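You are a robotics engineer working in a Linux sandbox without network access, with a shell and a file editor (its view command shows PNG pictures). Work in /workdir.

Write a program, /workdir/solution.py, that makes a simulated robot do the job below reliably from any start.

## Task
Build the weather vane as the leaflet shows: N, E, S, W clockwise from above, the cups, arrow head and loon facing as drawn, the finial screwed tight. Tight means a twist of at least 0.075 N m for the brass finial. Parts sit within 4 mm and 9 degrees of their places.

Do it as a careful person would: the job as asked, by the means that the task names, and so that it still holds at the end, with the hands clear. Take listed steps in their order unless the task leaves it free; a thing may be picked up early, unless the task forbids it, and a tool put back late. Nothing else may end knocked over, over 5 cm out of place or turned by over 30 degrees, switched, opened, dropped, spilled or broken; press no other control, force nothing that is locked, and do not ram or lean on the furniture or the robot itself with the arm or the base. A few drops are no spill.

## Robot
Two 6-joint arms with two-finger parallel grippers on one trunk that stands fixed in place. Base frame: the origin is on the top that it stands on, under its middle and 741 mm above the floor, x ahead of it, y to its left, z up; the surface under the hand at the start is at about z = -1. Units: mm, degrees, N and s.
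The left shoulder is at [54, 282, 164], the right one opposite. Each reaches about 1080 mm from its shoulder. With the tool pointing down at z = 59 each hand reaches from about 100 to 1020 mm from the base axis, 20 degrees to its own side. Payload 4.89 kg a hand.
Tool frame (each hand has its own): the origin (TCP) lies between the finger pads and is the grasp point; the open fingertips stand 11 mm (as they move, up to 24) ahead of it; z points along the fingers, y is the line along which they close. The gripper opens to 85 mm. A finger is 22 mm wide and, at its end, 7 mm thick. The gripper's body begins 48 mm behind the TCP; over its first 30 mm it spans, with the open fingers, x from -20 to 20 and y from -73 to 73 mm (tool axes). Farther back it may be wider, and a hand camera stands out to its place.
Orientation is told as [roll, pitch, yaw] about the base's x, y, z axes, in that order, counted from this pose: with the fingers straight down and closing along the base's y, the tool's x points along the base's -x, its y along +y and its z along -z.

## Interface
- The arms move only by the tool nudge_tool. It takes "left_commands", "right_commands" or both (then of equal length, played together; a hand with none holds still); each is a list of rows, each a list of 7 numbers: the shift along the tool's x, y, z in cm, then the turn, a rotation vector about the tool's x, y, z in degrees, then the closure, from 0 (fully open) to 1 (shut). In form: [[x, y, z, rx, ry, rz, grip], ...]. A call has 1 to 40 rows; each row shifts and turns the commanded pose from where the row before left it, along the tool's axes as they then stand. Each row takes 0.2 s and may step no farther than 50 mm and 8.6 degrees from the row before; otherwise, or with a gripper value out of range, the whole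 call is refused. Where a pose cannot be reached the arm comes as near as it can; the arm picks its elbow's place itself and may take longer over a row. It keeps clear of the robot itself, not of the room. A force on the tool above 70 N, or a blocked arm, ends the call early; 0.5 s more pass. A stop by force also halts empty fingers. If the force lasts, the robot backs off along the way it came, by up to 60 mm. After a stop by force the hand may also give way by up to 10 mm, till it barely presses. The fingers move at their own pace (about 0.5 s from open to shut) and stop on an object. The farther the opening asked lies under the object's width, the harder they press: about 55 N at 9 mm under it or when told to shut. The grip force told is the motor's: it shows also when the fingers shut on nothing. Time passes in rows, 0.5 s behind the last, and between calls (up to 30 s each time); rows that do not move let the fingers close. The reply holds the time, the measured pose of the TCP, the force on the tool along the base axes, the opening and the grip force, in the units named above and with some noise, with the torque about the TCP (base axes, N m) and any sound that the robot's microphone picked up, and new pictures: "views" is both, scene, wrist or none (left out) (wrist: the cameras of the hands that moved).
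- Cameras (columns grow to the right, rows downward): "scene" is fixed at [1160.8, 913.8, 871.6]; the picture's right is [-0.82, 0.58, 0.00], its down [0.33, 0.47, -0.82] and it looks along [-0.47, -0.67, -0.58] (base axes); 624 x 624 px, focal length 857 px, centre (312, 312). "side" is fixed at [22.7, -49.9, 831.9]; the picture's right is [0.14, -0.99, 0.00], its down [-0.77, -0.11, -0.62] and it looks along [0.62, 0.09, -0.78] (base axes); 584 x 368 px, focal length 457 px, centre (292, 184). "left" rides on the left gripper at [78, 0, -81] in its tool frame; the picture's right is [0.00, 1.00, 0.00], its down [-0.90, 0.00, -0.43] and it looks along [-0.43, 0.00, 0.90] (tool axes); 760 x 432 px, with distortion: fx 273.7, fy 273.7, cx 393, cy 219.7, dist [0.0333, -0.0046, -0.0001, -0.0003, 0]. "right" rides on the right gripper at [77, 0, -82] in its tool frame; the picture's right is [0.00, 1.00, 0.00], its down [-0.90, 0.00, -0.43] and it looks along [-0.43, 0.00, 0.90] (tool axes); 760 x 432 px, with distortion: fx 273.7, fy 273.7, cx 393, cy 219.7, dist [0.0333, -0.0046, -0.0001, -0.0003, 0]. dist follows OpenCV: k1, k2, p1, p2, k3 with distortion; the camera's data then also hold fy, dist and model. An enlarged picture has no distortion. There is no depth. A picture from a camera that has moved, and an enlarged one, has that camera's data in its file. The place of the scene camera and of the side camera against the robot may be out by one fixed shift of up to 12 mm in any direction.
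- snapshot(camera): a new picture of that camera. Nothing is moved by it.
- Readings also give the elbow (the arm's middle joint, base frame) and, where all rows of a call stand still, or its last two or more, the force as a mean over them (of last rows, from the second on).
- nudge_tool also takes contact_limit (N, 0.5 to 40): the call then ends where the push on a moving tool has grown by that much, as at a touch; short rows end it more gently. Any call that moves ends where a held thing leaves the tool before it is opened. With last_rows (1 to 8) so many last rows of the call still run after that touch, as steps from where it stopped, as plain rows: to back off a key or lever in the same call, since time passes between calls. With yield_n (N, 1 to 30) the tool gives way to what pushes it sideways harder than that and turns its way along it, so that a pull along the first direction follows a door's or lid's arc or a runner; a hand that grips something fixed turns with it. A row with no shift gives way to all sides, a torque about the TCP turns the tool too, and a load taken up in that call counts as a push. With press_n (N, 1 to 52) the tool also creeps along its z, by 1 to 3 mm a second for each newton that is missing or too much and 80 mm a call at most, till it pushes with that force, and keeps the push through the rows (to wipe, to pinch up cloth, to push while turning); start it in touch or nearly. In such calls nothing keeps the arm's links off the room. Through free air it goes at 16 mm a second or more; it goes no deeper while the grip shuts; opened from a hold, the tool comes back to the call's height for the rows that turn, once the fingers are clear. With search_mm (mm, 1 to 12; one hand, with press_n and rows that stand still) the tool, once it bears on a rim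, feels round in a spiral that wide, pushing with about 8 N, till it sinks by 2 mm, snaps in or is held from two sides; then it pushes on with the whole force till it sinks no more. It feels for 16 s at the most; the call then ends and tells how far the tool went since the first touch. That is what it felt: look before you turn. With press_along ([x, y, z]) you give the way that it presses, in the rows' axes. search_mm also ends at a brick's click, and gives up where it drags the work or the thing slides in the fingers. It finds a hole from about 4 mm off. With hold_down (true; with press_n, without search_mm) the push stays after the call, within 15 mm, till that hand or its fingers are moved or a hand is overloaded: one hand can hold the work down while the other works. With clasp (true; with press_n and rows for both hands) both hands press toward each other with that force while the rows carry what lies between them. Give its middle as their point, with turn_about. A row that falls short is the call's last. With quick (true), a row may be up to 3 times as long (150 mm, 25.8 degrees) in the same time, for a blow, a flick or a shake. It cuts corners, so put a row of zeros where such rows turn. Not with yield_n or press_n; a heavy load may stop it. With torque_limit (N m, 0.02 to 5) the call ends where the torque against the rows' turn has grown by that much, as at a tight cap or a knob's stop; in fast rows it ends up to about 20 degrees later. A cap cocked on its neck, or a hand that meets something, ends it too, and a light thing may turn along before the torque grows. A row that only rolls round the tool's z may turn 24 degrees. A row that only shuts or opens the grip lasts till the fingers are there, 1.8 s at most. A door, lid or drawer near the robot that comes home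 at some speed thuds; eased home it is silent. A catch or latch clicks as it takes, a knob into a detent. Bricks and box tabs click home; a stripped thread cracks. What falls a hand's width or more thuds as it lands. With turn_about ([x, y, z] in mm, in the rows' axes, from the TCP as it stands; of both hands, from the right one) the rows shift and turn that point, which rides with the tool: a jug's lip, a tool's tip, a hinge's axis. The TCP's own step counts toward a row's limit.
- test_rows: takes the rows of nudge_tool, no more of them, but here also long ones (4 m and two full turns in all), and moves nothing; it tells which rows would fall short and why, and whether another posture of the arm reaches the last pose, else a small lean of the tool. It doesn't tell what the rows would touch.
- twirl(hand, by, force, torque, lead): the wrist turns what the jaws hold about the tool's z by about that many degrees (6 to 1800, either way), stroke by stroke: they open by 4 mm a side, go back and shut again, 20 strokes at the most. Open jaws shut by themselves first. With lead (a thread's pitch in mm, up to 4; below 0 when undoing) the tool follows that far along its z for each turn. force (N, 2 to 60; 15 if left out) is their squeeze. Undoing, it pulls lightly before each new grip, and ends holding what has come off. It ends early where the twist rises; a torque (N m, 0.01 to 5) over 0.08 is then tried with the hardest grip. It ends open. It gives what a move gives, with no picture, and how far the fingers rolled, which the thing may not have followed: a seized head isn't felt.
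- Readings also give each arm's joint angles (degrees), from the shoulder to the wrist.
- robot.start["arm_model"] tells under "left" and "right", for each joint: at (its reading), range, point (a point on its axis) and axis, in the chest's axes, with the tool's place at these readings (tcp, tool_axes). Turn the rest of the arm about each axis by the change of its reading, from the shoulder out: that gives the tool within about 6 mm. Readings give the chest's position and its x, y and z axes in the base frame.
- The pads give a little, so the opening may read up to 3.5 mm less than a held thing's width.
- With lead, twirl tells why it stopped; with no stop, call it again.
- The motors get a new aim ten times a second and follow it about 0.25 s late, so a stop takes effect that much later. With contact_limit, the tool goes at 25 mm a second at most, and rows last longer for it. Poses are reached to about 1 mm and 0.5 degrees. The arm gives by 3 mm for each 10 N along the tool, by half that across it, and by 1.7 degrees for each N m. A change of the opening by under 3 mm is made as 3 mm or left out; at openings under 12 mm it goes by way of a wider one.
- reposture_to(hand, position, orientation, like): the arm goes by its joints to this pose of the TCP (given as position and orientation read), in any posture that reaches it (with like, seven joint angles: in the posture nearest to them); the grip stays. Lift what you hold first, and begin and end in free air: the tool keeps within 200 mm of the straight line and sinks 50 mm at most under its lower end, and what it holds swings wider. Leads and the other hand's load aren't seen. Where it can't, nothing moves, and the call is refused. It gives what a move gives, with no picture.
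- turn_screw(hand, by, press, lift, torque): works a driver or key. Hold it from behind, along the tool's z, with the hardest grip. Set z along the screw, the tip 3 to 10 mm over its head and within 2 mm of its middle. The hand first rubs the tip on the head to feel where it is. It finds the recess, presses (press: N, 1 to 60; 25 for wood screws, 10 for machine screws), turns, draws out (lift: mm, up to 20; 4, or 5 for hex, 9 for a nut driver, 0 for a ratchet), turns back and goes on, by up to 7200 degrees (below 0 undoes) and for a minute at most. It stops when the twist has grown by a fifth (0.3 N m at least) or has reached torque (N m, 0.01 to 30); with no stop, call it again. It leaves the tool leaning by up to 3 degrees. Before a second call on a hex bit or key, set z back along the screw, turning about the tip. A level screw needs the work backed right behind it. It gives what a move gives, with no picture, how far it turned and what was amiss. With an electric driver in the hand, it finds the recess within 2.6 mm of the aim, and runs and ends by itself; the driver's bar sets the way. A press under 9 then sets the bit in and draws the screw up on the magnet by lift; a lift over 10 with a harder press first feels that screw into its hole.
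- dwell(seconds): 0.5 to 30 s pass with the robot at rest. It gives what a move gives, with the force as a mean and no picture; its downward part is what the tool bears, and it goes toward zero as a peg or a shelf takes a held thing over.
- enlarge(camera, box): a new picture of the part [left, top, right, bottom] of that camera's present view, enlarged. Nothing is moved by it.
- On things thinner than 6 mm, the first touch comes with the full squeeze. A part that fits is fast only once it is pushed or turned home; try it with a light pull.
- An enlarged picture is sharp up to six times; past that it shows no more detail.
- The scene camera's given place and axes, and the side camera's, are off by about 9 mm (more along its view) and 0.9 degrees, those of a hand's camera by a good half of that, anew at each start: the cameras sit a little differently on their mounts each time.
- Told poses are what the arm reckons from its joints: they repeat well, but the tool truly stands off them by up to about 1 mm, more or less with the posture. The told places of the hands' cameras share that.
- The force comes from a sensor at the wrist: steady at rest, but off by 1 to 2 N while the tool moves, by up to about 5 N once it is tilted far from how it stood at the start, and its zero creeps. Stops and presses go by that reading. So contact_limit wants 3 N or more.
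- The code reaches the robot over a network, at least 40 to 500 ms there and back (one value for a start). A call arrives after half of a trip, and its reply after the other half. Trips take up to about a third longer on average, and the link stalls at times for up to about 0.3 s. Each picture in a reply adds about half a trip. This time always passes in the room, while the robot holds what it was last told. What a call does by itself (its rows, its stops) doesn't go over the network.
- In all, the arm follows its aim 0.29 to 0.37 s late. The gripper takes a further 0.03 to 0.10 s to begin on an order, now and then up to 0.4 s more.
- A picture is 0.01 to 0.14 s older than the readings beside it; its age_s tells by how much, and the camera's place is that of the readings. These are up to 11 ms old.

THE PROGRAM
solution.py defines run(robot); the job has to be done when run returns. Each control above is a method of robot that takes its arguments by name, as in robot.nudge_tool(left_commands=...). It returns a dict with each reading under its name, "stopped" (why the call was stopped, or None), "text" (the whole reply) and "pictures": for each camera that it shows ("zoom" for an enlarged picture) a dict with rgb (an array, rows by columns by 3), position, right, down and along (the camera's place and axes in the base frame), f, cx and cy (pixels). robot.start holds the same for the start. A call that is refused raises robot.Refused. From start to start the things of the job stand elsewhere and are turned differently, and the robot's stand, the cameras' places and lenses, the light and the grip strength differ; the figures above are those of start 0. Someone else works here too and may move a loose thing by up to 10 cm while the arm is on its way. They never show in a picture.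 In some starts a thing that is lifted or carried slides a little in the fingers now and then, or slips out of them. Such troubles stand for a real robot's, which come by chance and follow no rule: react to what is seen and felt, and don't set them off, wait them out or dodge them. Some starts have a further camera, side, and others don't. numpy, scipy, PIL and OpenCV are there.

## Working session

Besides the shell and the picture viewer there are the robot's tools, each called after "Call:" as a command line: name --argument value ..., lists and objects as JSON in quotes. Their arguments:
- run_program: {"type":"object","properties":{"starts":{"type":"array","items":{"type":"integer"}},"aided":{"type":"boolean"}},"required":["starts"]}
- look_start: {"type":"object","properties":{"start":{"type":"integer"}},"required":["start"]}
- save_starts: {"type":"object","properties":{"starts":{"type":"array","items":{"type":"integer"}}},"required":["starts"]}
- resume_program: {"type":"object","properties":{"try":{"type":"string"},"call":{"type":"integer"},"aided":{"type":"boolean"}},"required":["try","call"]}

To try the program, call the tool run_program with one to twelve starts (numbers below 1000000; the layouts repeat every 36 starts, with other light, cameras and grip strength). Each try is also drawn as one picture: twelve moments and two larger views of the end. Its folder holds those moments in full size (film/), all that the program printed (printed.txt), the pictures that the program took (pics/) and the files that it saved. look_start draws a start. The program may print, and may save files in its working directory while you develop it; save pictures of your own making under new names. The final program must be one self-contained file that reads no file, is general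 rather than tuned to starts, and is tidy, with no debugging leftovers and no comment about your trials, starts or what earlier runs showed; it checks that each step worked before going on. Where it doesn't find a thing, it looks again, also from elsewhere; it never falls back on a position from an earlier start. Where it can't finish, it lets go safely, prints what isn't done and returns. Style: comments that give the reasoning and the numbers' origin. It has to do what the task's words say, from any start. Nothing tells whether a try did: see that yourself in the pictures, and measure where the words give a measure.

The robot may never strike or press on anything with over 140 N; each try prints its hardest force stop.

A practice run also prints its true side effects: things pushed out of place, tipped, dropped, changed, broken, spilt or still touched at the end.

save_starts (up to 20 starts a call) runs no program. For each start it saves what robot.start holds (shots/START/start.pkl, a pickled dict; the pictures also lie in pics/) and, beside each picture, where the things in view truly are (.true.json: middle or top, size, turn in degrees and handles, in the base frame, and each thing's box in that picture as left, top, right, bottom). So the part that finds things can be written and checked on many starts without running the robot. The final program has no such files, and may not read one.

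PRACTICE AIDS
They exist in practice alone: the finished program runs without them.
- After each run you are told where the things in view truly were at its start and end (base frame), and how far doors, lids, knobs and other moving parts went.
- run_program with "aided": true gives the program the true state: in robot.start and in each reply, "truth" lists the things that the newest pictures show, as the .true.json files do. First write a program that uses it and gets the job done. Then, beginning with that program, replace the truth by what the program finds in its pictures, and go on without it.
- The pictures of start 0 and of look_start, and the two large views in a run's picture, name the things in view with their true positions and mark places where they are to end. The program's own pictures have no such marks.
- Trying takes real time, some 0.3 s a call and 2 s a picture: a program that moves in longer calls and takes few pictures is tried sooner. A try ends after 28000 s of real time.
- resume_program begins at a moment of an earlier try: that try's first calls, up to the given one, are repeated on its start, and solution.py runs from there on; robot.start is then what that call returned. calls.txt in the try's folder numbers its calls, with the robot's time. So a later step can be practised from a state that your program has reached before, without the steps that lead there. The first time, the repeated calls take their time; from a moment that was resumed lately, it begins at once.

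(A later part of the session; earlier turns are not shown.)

```bash
cd /workdir && cat src/g_build.py src/z_dev.py build.py
```

```text
# ------------------------------------------------------------------------------------------------
# Building
# ------------------------------------------------------------------------------------------------

HOVER = 12.0  # a part waits this high over the mast's tip or a socket's mouth
DROP = 5.0  # where the fingers have no room, a part that is well in may fall the last bit
STROKE = 35  # the fingers may roll this far from square to the bar before they near the loon's beak
TIGHT = 0.125  # N m: the 0.075 asked for, and five times the error of a mean reading


class Job(Bench):
    def persist(self, action, *arguments, tries=3):
        """Do something, and after a mishap try again."""
        for left in reversed(range(tries)):
            try:
                return action(*arguments)
            except Mishap as mishap:
                log("!!", str(mishap))  # dev
                snap(self, "_%d" % _calls[0])  # dev
                self.take_stock()
                if not left:
                    raise
                print(f"Trying again, since {mishap}.")

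    def take_stock(self):
        """Let things come to rest, feel whether the load is still there, and back off from a tight spot."""
        reply = self.robot.dwell(seconds=3)
        for arm in self.arms:
            arm.read(reply)
            if arm.load and not arm.feels_something():
                part = arm.load.part
                part.last_seen, arm.load = arm.tool @ arm.load.held, None
                log("!! lost at", inverse(self.board) @ part.last_seen)  # dev
                arm.open_to(arm.gap + 2 * PLAY)
                if part.is_over_target(part.last_seen):
                    part.place = part.target
            if self.room(arm).clearance(arm.tool) < 2:
                arm.follow([shifted(arm.tool, (0, 0, 30))], contact_limit=5)

    def measure_foot(self):
        self.find_foot()
        self.calibrate(self.right)
        self.find_leaflet()
        self.calibrate(self.left)

    def prepare(self):
        for arm in self.arms:
            arm.go(shifted(arm.tool, (0, 0, 450 - arm.tool[2, 3])), self.parking(arm), speed=240)
        self.persist(self.find_leaflet)
        self.persist(self.measure_foot)
        self.leaflet_home = self.leaflet.place
        for design, (_, carrier, seat) in zip(designs(), steps()):
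            carrier = next(thing for thing in (self.foot, *self.parts) if thing.name == carrier)
            self.parts.append(Part(design, self.scale, carrier, seat))
        self.persist(self.survey)

    # Taking a part, and setting it down

    def plan(self, arm, part, targets, depth):
        self.make_room(arm)
        self.park(self.other(arm))
        # A part that has rolled off the board lies lower by the board's thickness.
        level = self.board[2, 3] - BOARD * (part.corners[:, 2].min() < self.board[2, 3] - BOARD / 2)
        plan = choose_grasp(self.room(arm, [part], level), part, targets, depth + HOVER)
        log("plan", part.name, arm.side, *(("tilts", tilt_of(plan.pick @ plan.grasp), tilt_of(plan.put @ plan.grasp), "cam", (plan.pick @ plan.grasp)[2, 0], "width", plan.width, "pinch", plan.pinch) if plan else ()))  # dev
        return plan

    def take(self, part, plan):
        arm, part.place = plan.arm, plan.pick
        self.travel(arm, shifted(plan.pick @ plan.grasp, (0, 0, RISE)))
        arm.open_to(plan.width + 2 * PLAY)
        sight = self.sight(arm, part)
        place, score = refine([sight], part.shape, part.place, ON_LEVEL)
        log("  close", score, inverse(part.place) @ place, sight[0], part.shape, place)  # dev
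        if score < SURE:
            part.place = None
            raise Mishap(f"the {part.name} is no longer where it was")
        part.place = part.last_seen = place
        tool = place @ plan.grasp
        arm.follow([shifted(tool, (0, 0, RISE - 10)), tool], contact_limit=5)
        is_down = distance(arm.tool, tool)[0] < 3
        if is_down:
            arm.settle(tool)
            arm.open_to(plan.width - 9)  # the full squeeze
        log("  shut", arm.gap, plan.width, inverse(tool) @ arm.tool, arm.force)  # dev
        if not (is_down and arm.feels_something() and arm.gap < plan.width + 3):
            arm.open_to(plan.width + 2 * PLAY)
            arm.go(shifted(tool, (0, 0, RISE)), speed=50)
            part.place = None
            raise Mishap(f"the fingers missed the {part.name}")
        arm.load, part.place = Load(part, inverse(arm.tool) @ place, plan.pinch), None
        arm.go(shifted(arm.tool, (0, 0, 30)), speed=40)

    def see_load(self, arm):
        """Measure how the part sits in the fingers. Tells whether it could be made out.

        One camera judges distance poorly, so the part counts as having slid only where that fits
        the picture clearly better. It slides in the plane of the pads.
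        """
        load = arm.load
        shape, frame, place = load.part.shape, arm.tool @ pose(load.pinch), arm.tool @ load.held
        sights = [(arm.look(carry(place, shape.corners), margin=12), [(fingers_shape(round(arm.gap)), arm.tool)])]
        place, score = refine(sights, shape, place, (0.3, 1, 0.3, 0.3, 0.3, 0.5), frame=frame)
        log("  held", score, inverse(arm.tool) @ place @ inverse(load.held), arm.gap, sights[0][0], shape, place)  # dev
        for shifts, turns in (([0], (0, 8, -8)), ((0, 8, -8), (0, 12, -12, 24, -24))):
            starts = [frame @ pose((x, 0, z), (0, turn, 0)) @ inverse(frame) @ arm.tool @ load.held
                      for x, z, turn in product(shifts, shifts, turns)]
            slid, better = best_fit(sights, shape, starts, (4, 1, 4, 1.5, 8, 3), narrowing(6), frame)
            log("  free", better, inverse(frame) @ slid @ inverse(load.held) @ pose(load.pinch), *(("!! slid", sights[0][0], shape, slid) if better > score + 0.06 else ()))  # dev
            if better > score + 0.06:
                place, score = slid, better
            if score > SURE + 0.05:
                break
        if score > SURE:
            load.held = inverse(arm.tool) @ place
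        return score > SURE

    def lower(self, arm, target, depth):
        """Let the load down from over the target till it bears. Tells how far short (mm) it stays."""
        seat = target @ inverse(arm.load.held)
        entry = shifted(seat, (0, 0, depth + 4))
        arm.go(shifted(seat, (0, 0, depth + HOVER)), entry, speed=50)
        arm.settle(entry)
        # Slowly where it enters and where it comes to bear: a stop takes a third of a second.
        for height, speed in ((max(depth - 6, 5), 6), (5, 25), (-1.5, 6)):
            way = seat[2, 3] + height - arm.tool[2, 3]
            stopped = way < -2 and arm.follow([shifted(arm.tool, (0, 0, way))], speed, contact_limit=6)
            log("  down", height, inverse(target) @ arm.tool @ arm.load.held, arm.force, arm.gap)  # dev
            if stopped:
                break
        return (arm.tool - seat)[2, 3]

    def let_go(self, arm, rise):
        part = arm.load.part
        part.last_seen, arm.load = arm.tool @ arm.load.held, None
        arm.open_to(arm.gap + 2 * PLAY)
        back = arm.tool @ pose((0, 0, -12))
        arm.go(back, shifted(back, (0, 0, 15)), speed=50)
        arm.go(shifted(back, (0, 0, max(rise, RISE))), speed=120)

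    def set_down(self, arm, place):
        """Put the load on the table, or back into its holder."""
        part = arm.load.part
        self.travel(arm, shifted(place @ inverse(arm.load.held), (0, 0, PEG + HOVER + 8)))
        self.see_load(arm)
        self.lower(arm, place, PEG)
        self.let_go(arm, 0)
        part.place = place

    def shift(self, part):
        """Bring a part that can't be taken to its place as it lies into the open, upright if it will stand."""
        taken = cKDTree(self.room(self.worker, [part]).cloud[:, :2])
        spots = grid(self.board, (-320, 321), (-130, 101), 20)
        spot = spots[np.argmax(taken.query(spots[:, :2])[0] - np.linalg.norm(spots - part.middle, axis=1) / 8)]
        as_it_lies = max(part.rests, key=lambda rest: rest[2, :3] @ part.place[2, :3])
        for arm, rest in product(self.nearest_first(part.middle), [np.eye(4)] * (not part.stand) + [as_it_lies]):
            rest = shifted(rest, carry(rest, part.shape.middle) * (-1, -1, 0))
            plan = self.plan(arm, part, [pose(spot) @ spin(yaw) @ rest for yaw in range(0, 360, 15)], PEG)
            if plan:
                self.take(part, plan)
                self.set_down(arm, plan.put)
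                if not self.confirm(part, plan.put):
                    raise Mishap(f"the {part.name} didn't stay where it was set down")
                return
        raise Mishap(f"there is no way to grasp the {part.name}")

    def fetch(self, part):
        """Take it so that it can be brought to its place."""
        for _ in range(3):
            for arm, drop in product(self.nearest_first(part.middle)[:1], (0, DROP)):
                target = shifted(part.target, (0, 0, drop))
                plan = self.plan(arm, part, part.lookalikes(target), part.depth - drop)
                if plan:
                    turn = inverse(target) @ plan.put
                    plan.grasp, plan.pick = turn @ plan.grasp, plan.pick @ inverse(turn)
                    self.take(part, plan)
                    return
            self.shift(part)
        raise Mishap(f"there is no way to bring the {part.name} to its place")

    # Putting a part on the vane

    def lookout(self, arm, hover, carrier):
        """A pose near the hovering one from which the camera sees past the load to foot and carrier."""
        room, options = self.room(arm), []
        back = unit(hover[:3, 0] * (-1, -1, 0))
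        offsets = [away * back for away in (0, 40, 80, 120, 160, -60)] + [y * hover[:3, 1] for y in (50, -50, 90, -90)]
        for offset in (offset + up * UP for offset in offsets for up in (20, 60)):
            tool = shifted(hover, offset)
            if room.clearance(tool) > 14:
                shown = min(self.shown(arm, self.foot, tool), 0.5) + min(self.shown(arm, carrier, tool), 0.6)
                options.append((shown - np.linalg.norm(offset) / 600, tool))
        return max(options, key=lambda option: option[0], default=(0, hover))[1]

    def see_vane(self, arm, *things):
        """The foot is loose, and the arms turn on the mast."""
        for thing in dict.fromkeys(things):
            if not self.track(arm, thing, *((ON_LEVEL, 4, 120) if thing is self.foot else (ON_MAST, 8, 0))):
                raise Mishap(f"the {thing.name} is not to be seen")

    def put(self, arm):
        load, part = arm.load, arm.load.part

        def over(height):
            return shifted(part.target @ inverse(load.held), (0, 0, height))

        self.travel(arm, self.lookout(arm, over(part.depth + HOVER), part.carrier))
        self.see_vane(arm, self.foot, part.carrier)
        self.travel(arm, over(part.depth + HOVER + 8))
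        if not arm.feels_something() or not self.see_load(arm):
            raise Mishap(f"the {part.name} isn't in the fingers as it was")
        room, hand = self.room(arm), hand_shape(round(arm.gap))
        blocked = [height + 1 for height in (*range(8), *np.arange(8, part.depth + HOVER, 8))
                   if room.round_shape(hand, over(height)) < 0.3 or room.round_arm(over(height)) < -8]
        drop = max(blocked, default=0)
        if drop > DROP + 2:
            raise Mishap(f"the {part.name} has slid too far in the fingers")
        short = drop + self.lower(arm, shifted(part.target, (0, 0, drop)), part.depth - drop)
        if not arm.feels_something():
            raise Mishap(f"the {part.name} slipped out")
        # The finial stays on the mast's tip till it is turned.
        if short > (part.depth + 2.5 if part.name == "finial" else max(drop + 1.5, DROP)):
            arm.go(shifted(arm.tool, (0, 0, part.depth + HOVER - short)), speed=30)
            raise Mishap(f"the {part.name} caught {short:.0f} mm over its place")
        if part.name == "finial":
            mast = pose(part.target[:3, 3])
            turned_on = [mast @ spin(-yaw) @ inverse(mast) @ arm.tool for yaw in range(0, STROKE + 1, 5)]
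            hand = hand_shape(round(arm.gap + 2 * PLAY))
            arm.go(arm.tool, *takewhile(lambda tool: room.round_shape(hand, tool) > 2, turned_on))
        self.let_go(arm, part.depth + HOVER)
        part.place = part.target

    def screw(self, arm, finial):
        """Turn the finial home in short strokes; twirl's long ones would sweep the loon round."""
        finial.place = shifted(finial.target, (0, 0, finial.depth))
        if not self.track(arm, finial, (0.7, 0.7, 5, 1, 1, 0), 6):
            finial.place = None
            raise Mishap("the finial isn't on the mast")
        width, bar = finial.pinches[0][2], next(part for part in self.parts if part.name == "bar")
        # The pads end 3 mm over its seat, off the bar's hub; it slides down between them as it turns.
        ways = [pose(finial.target[:3, 3]) @ spin(yaw_of(bar.place) + yaw) @ pose((0, 0, fingertip(width) + 3))
                @ STRAIGHT_DOWN for yaw in (0, 180)]
        ways = [tool for tool in ways if all(arm.chain.solve(tool @ spin(yaw)) is not None
                                             for yaw in range(-STROKE, STROKE + 1, 5))]
        if not ways:
            raise Mishap("the wrist can't roll far enough over the finial")
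        square_on = min(ways, key=lambda tool: distance(tool, arm.tool)[1])
        self.travel(arm, shifted(square_on, (0, 0, RISE)))
        arm.open_to(width + 8)
        arm.go(square_on, contact_limit=5)
        for stroke in range(55):
            arm.go(square_on @ spin(-STROKE), speed=20)
            arm.open_to(width - 3)  # a light squeeze: the pads slip before the thread can strip
            # Its 9 mm of thread at 1.25 mm a turn take 37 strokes; the last ones go slowly.
            rows = 9 if stroke < 32 else 20
            stopped = arm.send([spin(2 * STROKE / rows)] * rows, torque_limit=0.07)
            log("  stroke", inverse(square_on) @ arm.tool, arm.force, arm.twist, arm.gap)  # dev
            is_there = arm.feels_something()
            twist = self.tighten(arm, square_on @ spin(STROKE)) if stopped and is_there else 0
            arm.open_to(width + 8)
            if twist > TIGHT:
                twist -= arm.mean_twist()  # the sensor's zero creeps
            if twist > TIGHT or not is_there:
                break
        arm.go(square_on, shifted(square_on, (0, 0, RISE)), speed=50)
        finial.place = finial.target
        if twist <= TIGHT:
            raise Mishap("the finial doesn't come tight")
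        print(f"The finial is tight, at {twist:.2f} N m.")

    @staticmethod
    def tighten(arm, end):
        """Turn on degree by degree, and tell the twist reached. A push of 7 N keeps the foot from turning."""
        arm.send([pose((0, 0, 1))] * 2)
        twists = []
        while distance(arm.tool, end)[1] > 2 and len(twists) < 2 * STROKE:
            arm.send([spin(0.5)] * 2)
            twists.append(arm.twist)
            log("  step", arm.twist, arm.force)  # dev
            if arm.twist > TIGHT + 0.03 or (len(twists) == 5 and np.mean(twists[1:]) < 0.05):
                break
        return arm.mean_twist()

    def check_seat(self, arm, part):
        if part.carrier is not self.foot:
            self.see_vane(arm, part.carrier)
        part.place = part.target
        part.seated = self.track(arm, part, IN_SEAT, 2)
        if not part.seated:
            part.place = None
            raise Mishap(f"the {part.name} isn't at its place")

    def fit(self, part):
        """Go on with a step from wherever it stands."""
        if self.worker.load and self.worker.load.tries >= 2:
            self.set_down(self.worker, part.last_seen)
        if not self.worker.load:
            self.find_lost(part)
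            if not part.is_over_target(part.place):
                self.fetch(part)
        if self.worker.load:
            self.worker.load.tries += 1
            self.put(self.worker)
        if part.name == "finial":
            self.screw(self.worker, part)
        self.check_seat(self.worker, part)

    def find_lost(self, first):
        """A part whose place isn't known may be in the hand's way, so all of them are sought."""
        for part in (first, *self.parts, *self.parts):
            if part.place is None:
                self.find(part)

    def inspect(self):
        """Look the finished vane over, and fit again what has come off."""
        for part in self.parts:
            if part.carrier is not self.foot and not self.track(self.worker, part, IN_SEAT, 3):
                part.place, part.seated = part.target, False
                self.persist(self.fit, part, tries=6)

    def tidy_up(self):
        if self.worker.load:
            self.set_down(self.worker, self.worker.load.part.last_seen)
        if self.leaflet_home is not None:
            self.move_leaflet(self.leaflet_home)
        for arm in self.arms:
            self.park(arm)

    def build(self):
        self.prepare()
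        for part in self.parts:
            if part.seated: continue  # dev
            snap(self)  # dev
            self.persist(self.fit, part, tries=8)
        self.inspect()

    def run(self):
        for stage in (self.build, lambda: self.persist(self.tidy_up)):
            try:
                stage()
            except (Mishap, self.robot.Refused) as mishap:
                print(f"Stopped, since {mishap}.")
        undone = [part.name for part in self.parts if not part.seated] if self.parts else ["all parts"]
        print(f"Not fitted: {', '.join(undone)}." if undone else "The weather vane is built.")


def run(robot):
    Job(robot).run()
import pickle, time as _time
_n=[0]; _t0=_time.time()
def _fmt(a):
    if isinstance(a,np.ndarray) and a.shape==(4,4):
        return '(%.1f %.1f %.1f |%.1f %.1f %.1f)'%(*a[:3,3],*Rotation.from_matrix(a[:3,:3]).as_euler('xyz',True))
    if isinstance(a,np.ndarray): return str(np.round(a,2).tolist())
    if isinstance(a,float): return '%.2f'%a
    if isinstance(a,(list,tuple)): return '['+' '.join(_fmt(x) for x in a)+']'
    return str(a)
def log(*args):
    views=[a for a in args if isinstance(a,View)]; shapes=[a for a in args if isinstance(a,Shape)]
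    poses=[a for a in args if isinstance(a,np.ndarray) and a.shape==(4,4)]
    k=next((i for i,a in enumerate(args) if isinstance(a,Shape)),len(args))
    text=' '.join(_fmt(a) for a in args[:k] if not isinstance(a,View))
    if views:
        _n[0]+=1; text+=' #%d'%_n[0]
        v=views[0]; im=(255*(v.rgb[:,:,::-1]/255.)**0.75).astype('u1').copy()
        for sh,p in zip(shapes,poses[-len(shapes):]):
            for q in Outline(v,sh,p,most=1500).pixels: cv2.circle(im,tuple(int(x) for x in np.round(q*8)),7,(0,255,0),-1,cv2.LINE_AA,3)
        cv2.putText(im,'%d '%_n[0]+text[:40],(3,18),0,.6,(255,0,255),2)
        cv2.imwrite('v%03d.jpg'%_n[0],im)
        pickle.dump(({k:x for k,x in v.__dict__.items() if k!='_edges'},poses),open('v%03d.pkl'%_n[0],'wb'))
    with open('log.txt','a') as f: f.write(text+'\n')
def _plain(a):
    if isinstance(a,View): return {k:x for k,x in a.__dict__.items() if k!='_edges'}
    if isinstance(a,(list,tuple)): return [_plain(x) for x in a]
    return a
def dump(name,*args):
    import os
    while os.path.exists(name+'.pkl'): name+='_'
    pickle.dump(_plain(args),open(name+'.pkl','wb'))
_calls=[0]
def snap(job,tag=''):
    st=dict(scale=job.scale,board=job.board,foot=job.foot.place,leaflet=job.leaflet.place,home=job.leaflet_home,worker=job.worker.side,more=[(p.seat,p.last_seen) for p in job.parts],
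        loads=[a.load and (job.parts.index(a.load.part),a.load.held,a.load.pinch) for a in job.arms],gaps=[a.gap for a in job.arms],
        parts=[(p.place,p.seated,p.stand.place if p.stand else None) for p in job.parts],
        arms=[(a.mounting_error,a.opening,a.tool) for a in job.arms],calls=_calls[0],
        start={k:v for k,v in job.robot.start.items() if k in('arm_model','chest position')},lens=[a.lens for a in job.arms],mount=[a.mount for a in job.arms])
    pickle.dump(st,open('state%02d%s.pkl'%(sum(p.seated for p in job.parts),tag),'wb'))
    log('== call',_calls[0],'t',_calls[-1],'cpu',_time.process_time(),'wall',_time.time()-_t0)
def restore(job,st):
    job.scale=s=st['scale']; job.board=st['board']; job.leaflet_home=st['home']; job.worker=getattr(job,st.get('worker','right'))
    job.foot=Thing('foot',Shape(foot_solids(),scale=s,step=2),st['foot']); job.leaflet=Thing('leaflet',Shape(leaflet_solids(),scale=s,step=6),st['leaflet'])
    job.parts=[]
    for d,(_,c,seat) in zip(designs(),steps()): job.parts.append(Part(d,s,next(t for t in (job.foot,*job.parts) if t.name==c),seat))
    for p,(a,b) in zip(job.parts,st.get('more',[])): p.seat,p.last_seen=a,b
    for a,l in zip(job.arms,st.get('loads',[])): a.load=l and Load(job.parts[l[0]],*l[1:])
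    for p,(a,b,c) in zip(job.parts,st['parts']):
        p.place,p.seated=a,b
        if p.stand: p.stand.place=c
    for a,(m,o,t),l,mo in zip(job.arms,st['arms'],st['lens'],st['mount']): a.mounting_error,a.opening,a.lens,a.mount=m,o,l,mo
class _Counting:
    def __init__(s,robot): s._r=robot; s.start=robot.start; s.Refused=robot.Refused
    def __getattr__(s,name):
        f=getattr(s._r,name)
        def g(**k):
            r=f(**k); _calls[:]=[_calls[0]+1,r.get('time_s',_calls[-1])]
            for key in r:
                if 'sound' in key or 'heard' in key or 'microph' in key: log('!! sound',key,r[key])
            return r
        return g
_run=run
RESUME=None
#RESUME_HERE
def run(robot):
    if not RESUME: return _run(_Counting(robot))
    st=pickle.loads(RESUME); _calls[:]=[st['calls'],0]
    r=_Counting(robot); r.start=dict(robot.start); r.start.update(st['start']); r.start['pictures']={'right':st['lens'][0],'left':st['lens'][1]}
    job=Job(r); restore(job,st); _n[0]=100
    resumed(job)
def resumed(job):
    job.prepare=lambda: job.take_stock()
    job.run()
import sys,glob,re
dev='final' not in sys.argv
out=''
for f in sorted(glob.glob('/workdir/src/[a-y]_*.py')):
    out+=open(f).read()
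if dev:
    try: out+='\n\n'+open('/workdir/src/z_dev.py').read()
    except FileNotFoundError: pass
    if len(sys.argv)>2:
        import pickle,numpy as np
        f=glob.glob(f'/workdir/runs/{sys.argv[1]}*')[0]+f'/state{sys.argv[2]}.pkl'
        st=pickle.load(open(f,'rb'))
        for l in st['lens']: l['rgb']=np.zeros((*l['rgb'].shape[:2],0),'u1')
        out=out.replace('#RESUME_HERE','RESUME=%r'%pickle.dumps(st)); print('resume at call',st['calls'],f)
        if len(sys.argv)>3: out+=open(sys.argv[3]).read()
else:
    out=''.join(l for l in out.splitlines(True) if not l.rstrip().endswith('# dev'))
open('/workdir/solution.py','w').write(out)
compile(out,'solution.py','exec'); print(len(out.splitlines()),'lines', 'dev' if dev else 'final')
```

```bash
cd /workdir && for f in w/ed.py w/dev.py w/fake.py w/vs.py w/t8.py w/tab.py; do echo "--- $f"; cat $f; done; nproc; ls runs; ls runs/021_start48 | head -30; ls shots/2
```

```text
--- w/ed.py
def sub(p,*pairs):
    p='/workdir/src/'+p
    s=open(p).read()
    for a,b in pairs:
        assert s.count(a)==1,(p,a,s.count(a))
        s=s.replace(a,b)
    open(p,'w').write(s)
def cut(p,a,b,new):
    p='/workdir/src/'+p
    s=open(p).read(); assert s.count(a)==1,(a,s.count(a))
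    i=s.index(a); j=s.index(b,i) if b else len(s)
    open(p,'w').write(s[:i]+new+s[j:])
--- w/dev.py
import sys, pickle, glob
sys.path.insert(0,'/workdir/w')
for f in sorted(glob.glob('/workdir/src/[a-z]_*.py')): exec(compile(open(f).read(),f,'exec'))
def log(*a): print(' '.join(_fmt(x) for x in a if not isinstance(x,(View,Shape))))
def dump(*a): pass
from orth import orth, ld, sheet
np.set_printoptions(precision=2,suppress=True,linewidth=200)
def draw(view,items,k=1,crop=False,name=''):
    im=cv2.resize(view.rgb[:,:,::-1],None,fx=k,fy=k,interpolation=cv2.INTER_CUBIC); im=(255*(im/255.)**0.75).astype('u1')
    allp=[]
    for it in items:
        o=Outline(view,it[0],it[1],it[2] if len(it)>2 else (),most=3000)
        for p in o.pixels: cv2.circle(im,tuple(int(v) for v in np.round(((p+.5)*k-.5)*8)),8,(0,255,0),-1,cv2.LINE_AA,3)
        allp.append(o.pixels)
    if crop:
        p=np.vstack(allp)*k
        if len(p):
            lo=np.maximum(p.min(0)-20,0).astype(int); hi=(p.max(0)+20).astype(int); im=im[lo[1]:hi[1],lo[0]:hi[0]].copy()
    cv2.putText(im,name,(3,14),0,.5,(255,0,255),2)
    return im
def fixed(pic,D):
    c=camera_pose(pic)@D; p=dict(pic); p.update(position=c[:3,3],right=c[:3,0],down=c[:3,1],along=c[:3,2]); return p
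fmt=_fmt
--- w/fake.py
from dev import *
class Fake:
    def __init__(s,i): s.start=pickle.load(open(f'/workdir/shots/{i}/start.pkl','rb'))
def setarm(arm,tool):
    arm.tool=tool; arm.angles=arm.chain.solve(tool); assert arm.angles is not None
Lf=pickle.load(open('/workdir/w/leaf36.pkl','rb'))
def bench(i):
    b=Bench(Fake(i)); F,s,P,_=Lf[i]; b.scale=s; b.board=F
    b.foot=Thing('foot',Shape(foot_solids(),scale=s,step=2),F); b.leaflet=Thing('leaflet',Shape(leaflet_solids(),scale=s,step=6),P)
    for a in b.arms: setarm(a,b.parking(a))
    return b
def terms(room,tool):
    a=room.arm.chain.solve(tool)
    if a is None: return None
    L=room.arm.chain.limbs(a); c,r=L[:,:3],L[:,3]
    return round((room.tree.query(c)[0]-r).min()), round(((cdist(c,room.other[:,:3])-room.other[:,3]).min(1)-r).min())
def load(run,n):
    st=pickle.load(open(glob.glob(f'/workdir/runs/{run}*')[0]+f'/state{n}.pkl','rb'))
    j=Job(Fake(int(run.split('start')[1])%36)); restore(j,st)
    for a,(m,o,t) in zip(j.arms,st['arms']): setarm(a,t); a.gap=o
    return j
--- w/vs.py
import sys,cv2,glob,numpy as np
from orth import sheet
r=sys.argv[1]; d=glob.glob(f'/workdir/runs/{r}*')[0]
ns=[]
for a in sys.argv[2:]:
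    if '-' in a: x,y=a.split('-'); ns+=range(int(x),int(y)+1)
    else: ns.append(int(a))
c=1 if len(ns)==1 else 2 if len(ns)<=4 else 3 if len(ns)<=9 else 4
sheet([cv2.imread(f'{d}/v{n:03d}.jpg') for n in ns],c,'/workdir/w/o.png',min(1800,760*c))
--- w/t8.py
from fake import *
import time
j=load('014_start7','00') if len(sys.argv)<2 else load(sys.argv[1],sys.argv[2])
for a in j.arms: setarm(a,j.parking(a))
j.leaflet.place=None
for part in j.parts:
    if part.seated: continue
    arm=j.worker=j.nearest_first(part.place[:3,3])[0]; t=time.time()
    plan=choose_grasp(j.room(arm,[part]),part,part.target,part.depth+12)
    if plan:
        A,B=plan.pick@plan.grasp,part.target@plan.grasp
        print(part.name,arm.side,'tilt %.0f'%tilt_of(A),'yaw %.0f %.0f'%(yaw_of(A@STRAIGHT_DOWN),yaw_of(B@STRAIGHT_DOWN)),'camz %.1f'%A[2,0],plan.pinch,'bite %.1f'%(fingertip(plan.width)-plan.pinch[2]),'%.1fs'%(time.time()-t))
    else: print(part.name,None,time.time()-t)
    part.place,part.seated=part.target,True
--- w/tab.py
import json, numpy as np, collections
def truth(i):
    T={}
    for c in ['scene','left','right','side']:
        try: d=json.load(open(f'/workdir/shots/{i}/pics/000_{c}.true.json'))
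        except: continue
        for t in d['things']:
            T[(t['name'],tuple(t['centre']))]=t
    return list(T.values())
if __name__=='__main__':
    R=collections.defaultdict(list)
    for i in range(36):
        T=truth(i)
        f=[t for t in T if t['name']=='weather vane foot'][0]
        print(i,len(T),f['centre'],f['size'],f['yaw'],f['foot_top_z'], ''.join(t['name'][0] for t in sorted([t for t in T if 'letter' in t['name']],key=lambda t:t['centre'][0])))
        a=np.radians(f['yaw']-90); Rm=np.array([[np.cos(a),np.sin(a)],[-np.sin(a),np.cos(a)]])
        for t in T:
            p=Rm@(np.array(t['centre'][:2])-f['centre'][:2])
            R[t['name']].append([*p,(t['yaw']-f['yaw']+180)%360-180,*t['size'],t['foot_top_z'][0]-f['foot_top_z'][0],t['foot_top_z'][1]-f['foot_top_z'][0],t['tilt']])
    np.set_printoptions(precision=1,suppress=True,linewidth=200)
    for k,v in R.items():
        v=np.array(v); print(k,len(v)); print('  min',v.min(0)); print('  max',v.max(0))
    print(set(k for i in range(36) for t in truth(i) for k in t))
2
003_start2
004_start2
005_start18
006_start18
007_start18
008_start18
008_start2
008_start21
008_start7
009_start0
009_start12
009_start21
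009_start32
009_start6
009_start7
010_start12
010_start17
010_start21
010_start7
011_start17
011_start7
012_start17
012_start7
013_start7
014_start7
015_start7
016_start7
017_start7
018_start7
019_start7
020_start7
021_start38
021_start48
021_start57
021_start68
022_start2
calls.txt
film
film.png
log.txt
pics
printed.txt
solution.py
state00.pkl
state01.pkl
state02.pkl
state03.pkl
state04.pkl
state05.pkl
state06.pkl
state07.pkl
state08.pkl
state09.pkl
state10.pkl
state11.pkl
state12.pkl
state13.pkl
state14.pkl
state15.pkl
state16.pkl
state17.pkl
survey.pkl
v001.jpg
v001.pkl
v002.jpg
v002.pkl
pics
start.pkl
```

```bash
cd /workdir && head -c 6000 runs/021_start48/log.txt; tail -5 runs/021_start48/calls.txt
```

```text
leaflet 0.97 (274.4 125.6 4.3 |0.2 -0.4 94.6) #1
cal [0.93, 0.94, 0.92, 0.91, 0.97] [478.82 123.98 5.80 102.22 0.97 -3.84 1.87 -2.27 -0.25 -0.37 0.00]
leaflet 0.97 (279.6 119.6 0.7 |0.0 0.1 95.0) #2
cal [0.91, 0.89, 0.83, 0.9, 0.87] [478.66 124.07 5.66 102.17 0.97 -3.83 -2.85 -4.34 -0.44 0.29 0.21]
found bar 0.96 (-0.1 -156.0 0.0 |-0.0 -0.0 -0.0)
found cross 0.94 (-195.9 40.2 0.0 |0.0 -0.0 -45.0)
found rotor 0.89 (205.5 53.8 -0.0 |0.0 -0.0 -89.7)
found sleeve 0.98 (-264.1 -72.8 0.0 |-0.0 -0.0 -102.2)
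found loon 0.90 (323.0 -156.3 13.8 |-0.0 -0.0 -0.3)
found skirt 0.95 (-283.7 -145.8 0.0 |0.0 -0.0 -102.9)
found large ball 0.95 (-195.7 -146.1 -0.0 |0.0 -0.0 -107.0)
found small ball 0.95 (195.8 -68.5 -0.0 |-0.0 -0.0 -107.8)
found finial 0.92 (-136.3 -83.1 0.0 |-0.0 -0.0 -102.5)
found ring 0.93 (283.7 -68.2 7.8 |0.0 -0.0 -102.3)
found arrow 0.88 (195.7 -155.8 13.8 |-0.0 -0.0 -0.3)
found cup 0.88 (381.1 -68.4 13.8 |0.0 0.0 -1.4)
found cup 0.82 (380.6 5.0 13.8 |0.0 0.0 -0.9)
found S 0.80 (-376.5 -77.5 13.8 |-0.0 -0.0 1.2)
found N 0.78 (-376.5 1.0 13.8 |0.0 0.0 -1.6)
found W 0.77 (-376.4 78.9 13.8 |-0.0 0.0 -0.0)
found E 0.77 (-376.1 -155.5 13.8 |-0.0 0.0 1.5)
found cup 0.77 (381.0 78.3 13.8 |0.0 0.0 -0.1)
letter [0.86 0.49 0.35 0.38] #3
letter [0.49 0.89 0.67 0.35] #4
letter [0.38 0.70 0.89 0.33] #5
letter [0.44 0.38 0.37 0.84] #6
== call 51 t 128.30 cpu 32.19 wall 121.65
room right 43.07 51.84
plan skirt right tilts 55.00 55.00 pinch [-4.0, 0.0, 19.07]
  see skirt 0.96 (-0.4 -0.2 -0.0 |0.0 -0.0 0.1) #7
  shut 27.90 29.19 (0.3 -0.0 -0.3 |-0.3 -0.0 0.2) [-0.9, -3.4, 1.4]
  see foot 0.90 (-0.8 0.1 0.0 |-0.0 -0.0 0.0) #8
  held 0.96 (-0.5 -0.2 -0.1 |0.0 0.2 0.1) 27.90 #9
  free 0.96 (-0.5 -0.2 -0.0 |-0.0 0.4 0.2)
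  down 199.32 (0.2 0.3 199.6 |0.2 0.1 -0.1) [-1.2, -3.3, 0.4] 27.90
  down 5 (0.3 -0.1 3.5 |0.1 0.1 -0.2) [-1.5, -3.5, 0.2] 27.90
  down -1.50 (0.6 -0.4 -0.2 |0.1 -0.1 -0.2) [-1.4, -3.1, 3.7] 27.90
  see skirt 0.98 (0.8 -0.4 0.3 |0.1 -0.0 -0.4) #10
== call 78 t 184.00 cpu 35.45 wall 164.75
room right 43.07 51.84
plan large ball right tilts 50.00 50.00 pinch [0.0, 0.0, 8.39]
  see large ball 0.93 (-0.0 -0.0 -0.0 |-0.0 0.0 1.6) #11
  shut 45.20 46.71 (-0.5 -0.7 -0.2 |-0.2 -0.3 -0.1) [-1.2, -2.4, -0.1]
  see foot 0.91 (-0.0 0.0 0.0 |-0.0 0.0 -0.1) #12
  held 0.94 (-0.6 -0.6 0.0 |-0.0 0.0 -0.0) 44.90 #13
  free 0.94 (-0.8 -0.6 0.2 |-0.1 0.1 0.0)
  down 179.86 (-0.1 -0.5 179.9 |-0.1 0.1 0.2) [-0.6, -3.1, -0.2] 44.90
  down 5 (0.3 -0.3 5.9 |-0.1 0.0 0.1) [-1.5, -3.7, 0.7] 44.90
  down -1.50 (0.1 -0.7 -0.3 |-0.1 0.1 0.2) [-1.5, -2.7, 2.5] 44.90
  see large ball 0.95 (0.3 -0.4 0.2 |-0.1 0.1 0.2) #14
== call 106 t 238.00 cpu 37.99 wall 211.88
room right 43.07 51.84
plan cross right tilts 50.00 49.99 pinch [-7.0, 0.0, 17.33]
  see cross 0.94 (-0.3 -0.9 -0.0 |0.0 0.0 0.1) #15
  shut 43.90 43.98 (0.1 0.8 -0.3 |0.3 0.3 0.1) [-0.3, -1.9, 1.5]
  see foot 0.92 (-0.0 0.1 0.0 |-0.0 0.0 0.1) #16
  held 0.94 (-0.0 0.4 0.1 |-0.0 -0.1 0.0) 43.90 #17
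  free 0.94 (-0.2 0.4 0.2 |-0.0 -0.1 0.0)
  down 142.88 (0.6 -0.2 143.1 |-0.1 0.1 0.1) [-1.4, -3.5, 0.3] 43.90
  down 5 (0.2 -0.0 3.6 |-0.2 0.2 0.1) [1.3, -2.9, -0.1] 43.90
   stop: touch
  down -1.50 (0.4 0.1 0.1 |-0.1 0.1 0.1) [-0.1, -3.8, 1.4] 43.90
  see cross 0.94 (0.8 0.5 0.1 |0.0 -0.1 0.0) #18
== call 132 t 289.40 cpu 41.17 wall 262.50
room right 43.07 51.84
plan N right tilts 0.00 0.01 pinch [-0.0, 0.0, 11.3]
  see N 0.92 (0.5 -0.9 -0.0 |-0.0 -0.0 0.9) #19
  shut 6.10 5.84 (0.1 0.2 0.4 |-0.1 0.1 -0.1) [0.0, -1.5, -0.3]
  see foot 0.87 (0.9 0.1 -0.0 |-0.0 -0.0 -0.0) #20
  see cross 0.90 (0.1 0.6 0.1 |-0.3 -0.0 0.0) #21
  held 0.88 (0.2 0.3 0.3 |0.2 0.0 -1.1) 6.10 #22
  free 0.88 (-0.6 0.4 1.3 |0.1 0.4 -1.9)
  down 6.16 (0.0 -0.5 6.1 |-0.4 -0.2 0.1) [-0.6, -0.7, 0.5] 6.10
  down 5 (0.1 -0.4 5.1 |-0.4 -0.2 0.1) [-0.6, -0.8, 0.0] 6.10
  down -1.50 (0.2 -0.6 -2.1 |-0.4 -0.4 0.1) [-2.6, -2.6, 1.2] 6.10
  see cross 0.89 (-0.1 -0.7 0.7 |-4.6 0.9 -0.0) #23
  see N 0.91 (0.9 -0.4 -0.1 |-0.4 2.1 0.3) #24
== call 158 t 329.40 cpu 42.42 wall 312.14
room right 43.07 51.84
plan E right tilts 0.00 5.05 pinch [0.0, 0.0, 11.3]
  see E 0.92 (0.4 -0.8 -0.0 |-0.0 0.0 0.1) #25
  shut 6.10 5.84 (0.1 -0.5 -0.2 |-0.2 0.0 0.2) [0.7, -0.5, 0.2]
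  see foot 0.91 (0.3 -0.1 -0.0 |0.0 0.0 0.0) #26
  see cross 0.91 (-0.1 -0.4 0.6 |-1.8 0.2 -0.1) #27
  held 0.86 (-0.2 0.0 -0.1 |-0.1 -0.2 -0.6) 6.10 #28
  free 0.88 (-0.1 -0.1 -0.0 |0.2 -1.7 -1.4)
  down 6.16 (-0.1 -1.0 6.0 |-0.1 0.1 -0.2) [0.1, -0.7, -0.5] 6.10
  down 5 (0.0 -0.8 4.8 |-0.1 0.1 -0.2) [0.0, -0.8, -0.4] 6.10
  down -1.50 (-0.0 -0.7 -1.5 |-0.2 -0.0 -0.1) [0.4, 0.7, -0.1] 6.10
  see cross 0.87 (-0.2 -0.0 0.4 |1.5 5.0 0.2) #29
  see E 0.91 (0.6 0.4 -0.2 |-0.4 1.6 -0.2) #30
== call 185 t 377.40 cpu 45.45 wall 361.74
room right 43.07 51.84
plan S right tilts 5.00 6.05 pinch [-0.0, 0.0, 11.3]
  see S 0.90 (0.3 -0.6 0.0 |0.0 0.0 0.1) #31
  shut 6.10 5.84 (0.0 -0.6 0.4 |0.1 0.2 -0.4) [1.1, -0.4, 0.6]
  see foot 0.92 (-0.8 0.1 0.0 |0.0 0.0 -0.1) #32
  see cross 0.89 (0.1 0.0 0.3 |-0.2 1.2 0.3) #33
  held 0.78 (0.3 0.0 0.2 |0.2 -0.2 -1.1) 6.10 #34
  free 0.85 (0.1 -0.0 0.0 |0.6 -1.3 -1.8)
  down 6.16 (1.1 -1.3 5.7 |-0.1 0.1 -0.1) [-0.2, -0.2, 0.2] 6.10
  down 5 (0.9 -1.3 4.8 |-0.1 0.1 -0.1) [0.0, -0.4, -0.4] 6.10
  down -1.50 (0.7 -0.4 -1.5 |-0.1 -0.0 -0.1) [1.6, 0.2, -0.1] 6.10
  see cross 0.88 (0.8 -0.7 -1.2 |5.4 -7.2 -0.3) #35
  see S 0.89 (-0.1 0.2 -0.1 |0.2 0.1 -0.1) #36
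== call 215 t 430.50 cpu 47.32 wall 427.58
room right 43.07 51.84
plan W right tilts 0.00 0.15 pinch [-0.0, 0.0, 11.3]
  see W 0.91 (0.3 -0.6 -0.0 |0.0 -0.0 0.3) #37
  shut 6.10 5.84 (-0.1 1.1 -0.2 |-0.0 -0.1 -0.2) [0.6, 0.0, -0.5]
  see foot 0.91 (0.3 -0.3 -0.1 |0.0 -0.0 0.2) #38
  see cross 0.88 (-0.5 0.9 -0.1 |-0.1 0.0 -0.2) #39
  held 0.85 (-0.3 0.9 -0.1 |-0.1 0.0 0.2) 6.10 #40
  free 0.88 (-0.5 1.3 0.5 |0.4 0.3 -1.3)
  down 6.16 (-0.3 -0.2 6.1 |-0.2 -0.2 0.2) [0.3, -1.1, 0.5] 6.10
  down 5 (-0.3 -0.3 4.8 |-0.2 -0.2 0.2) [0.3, -0.8, 0.1] 6.10
  down -1.50 (-0.3819 1658.2 s nudge_tool
820 1659.9 s nudge_tool
821 1661.6 s nudge_tool
822 1662.0 s enlarge
823 1667.5 s nudge_tool
```

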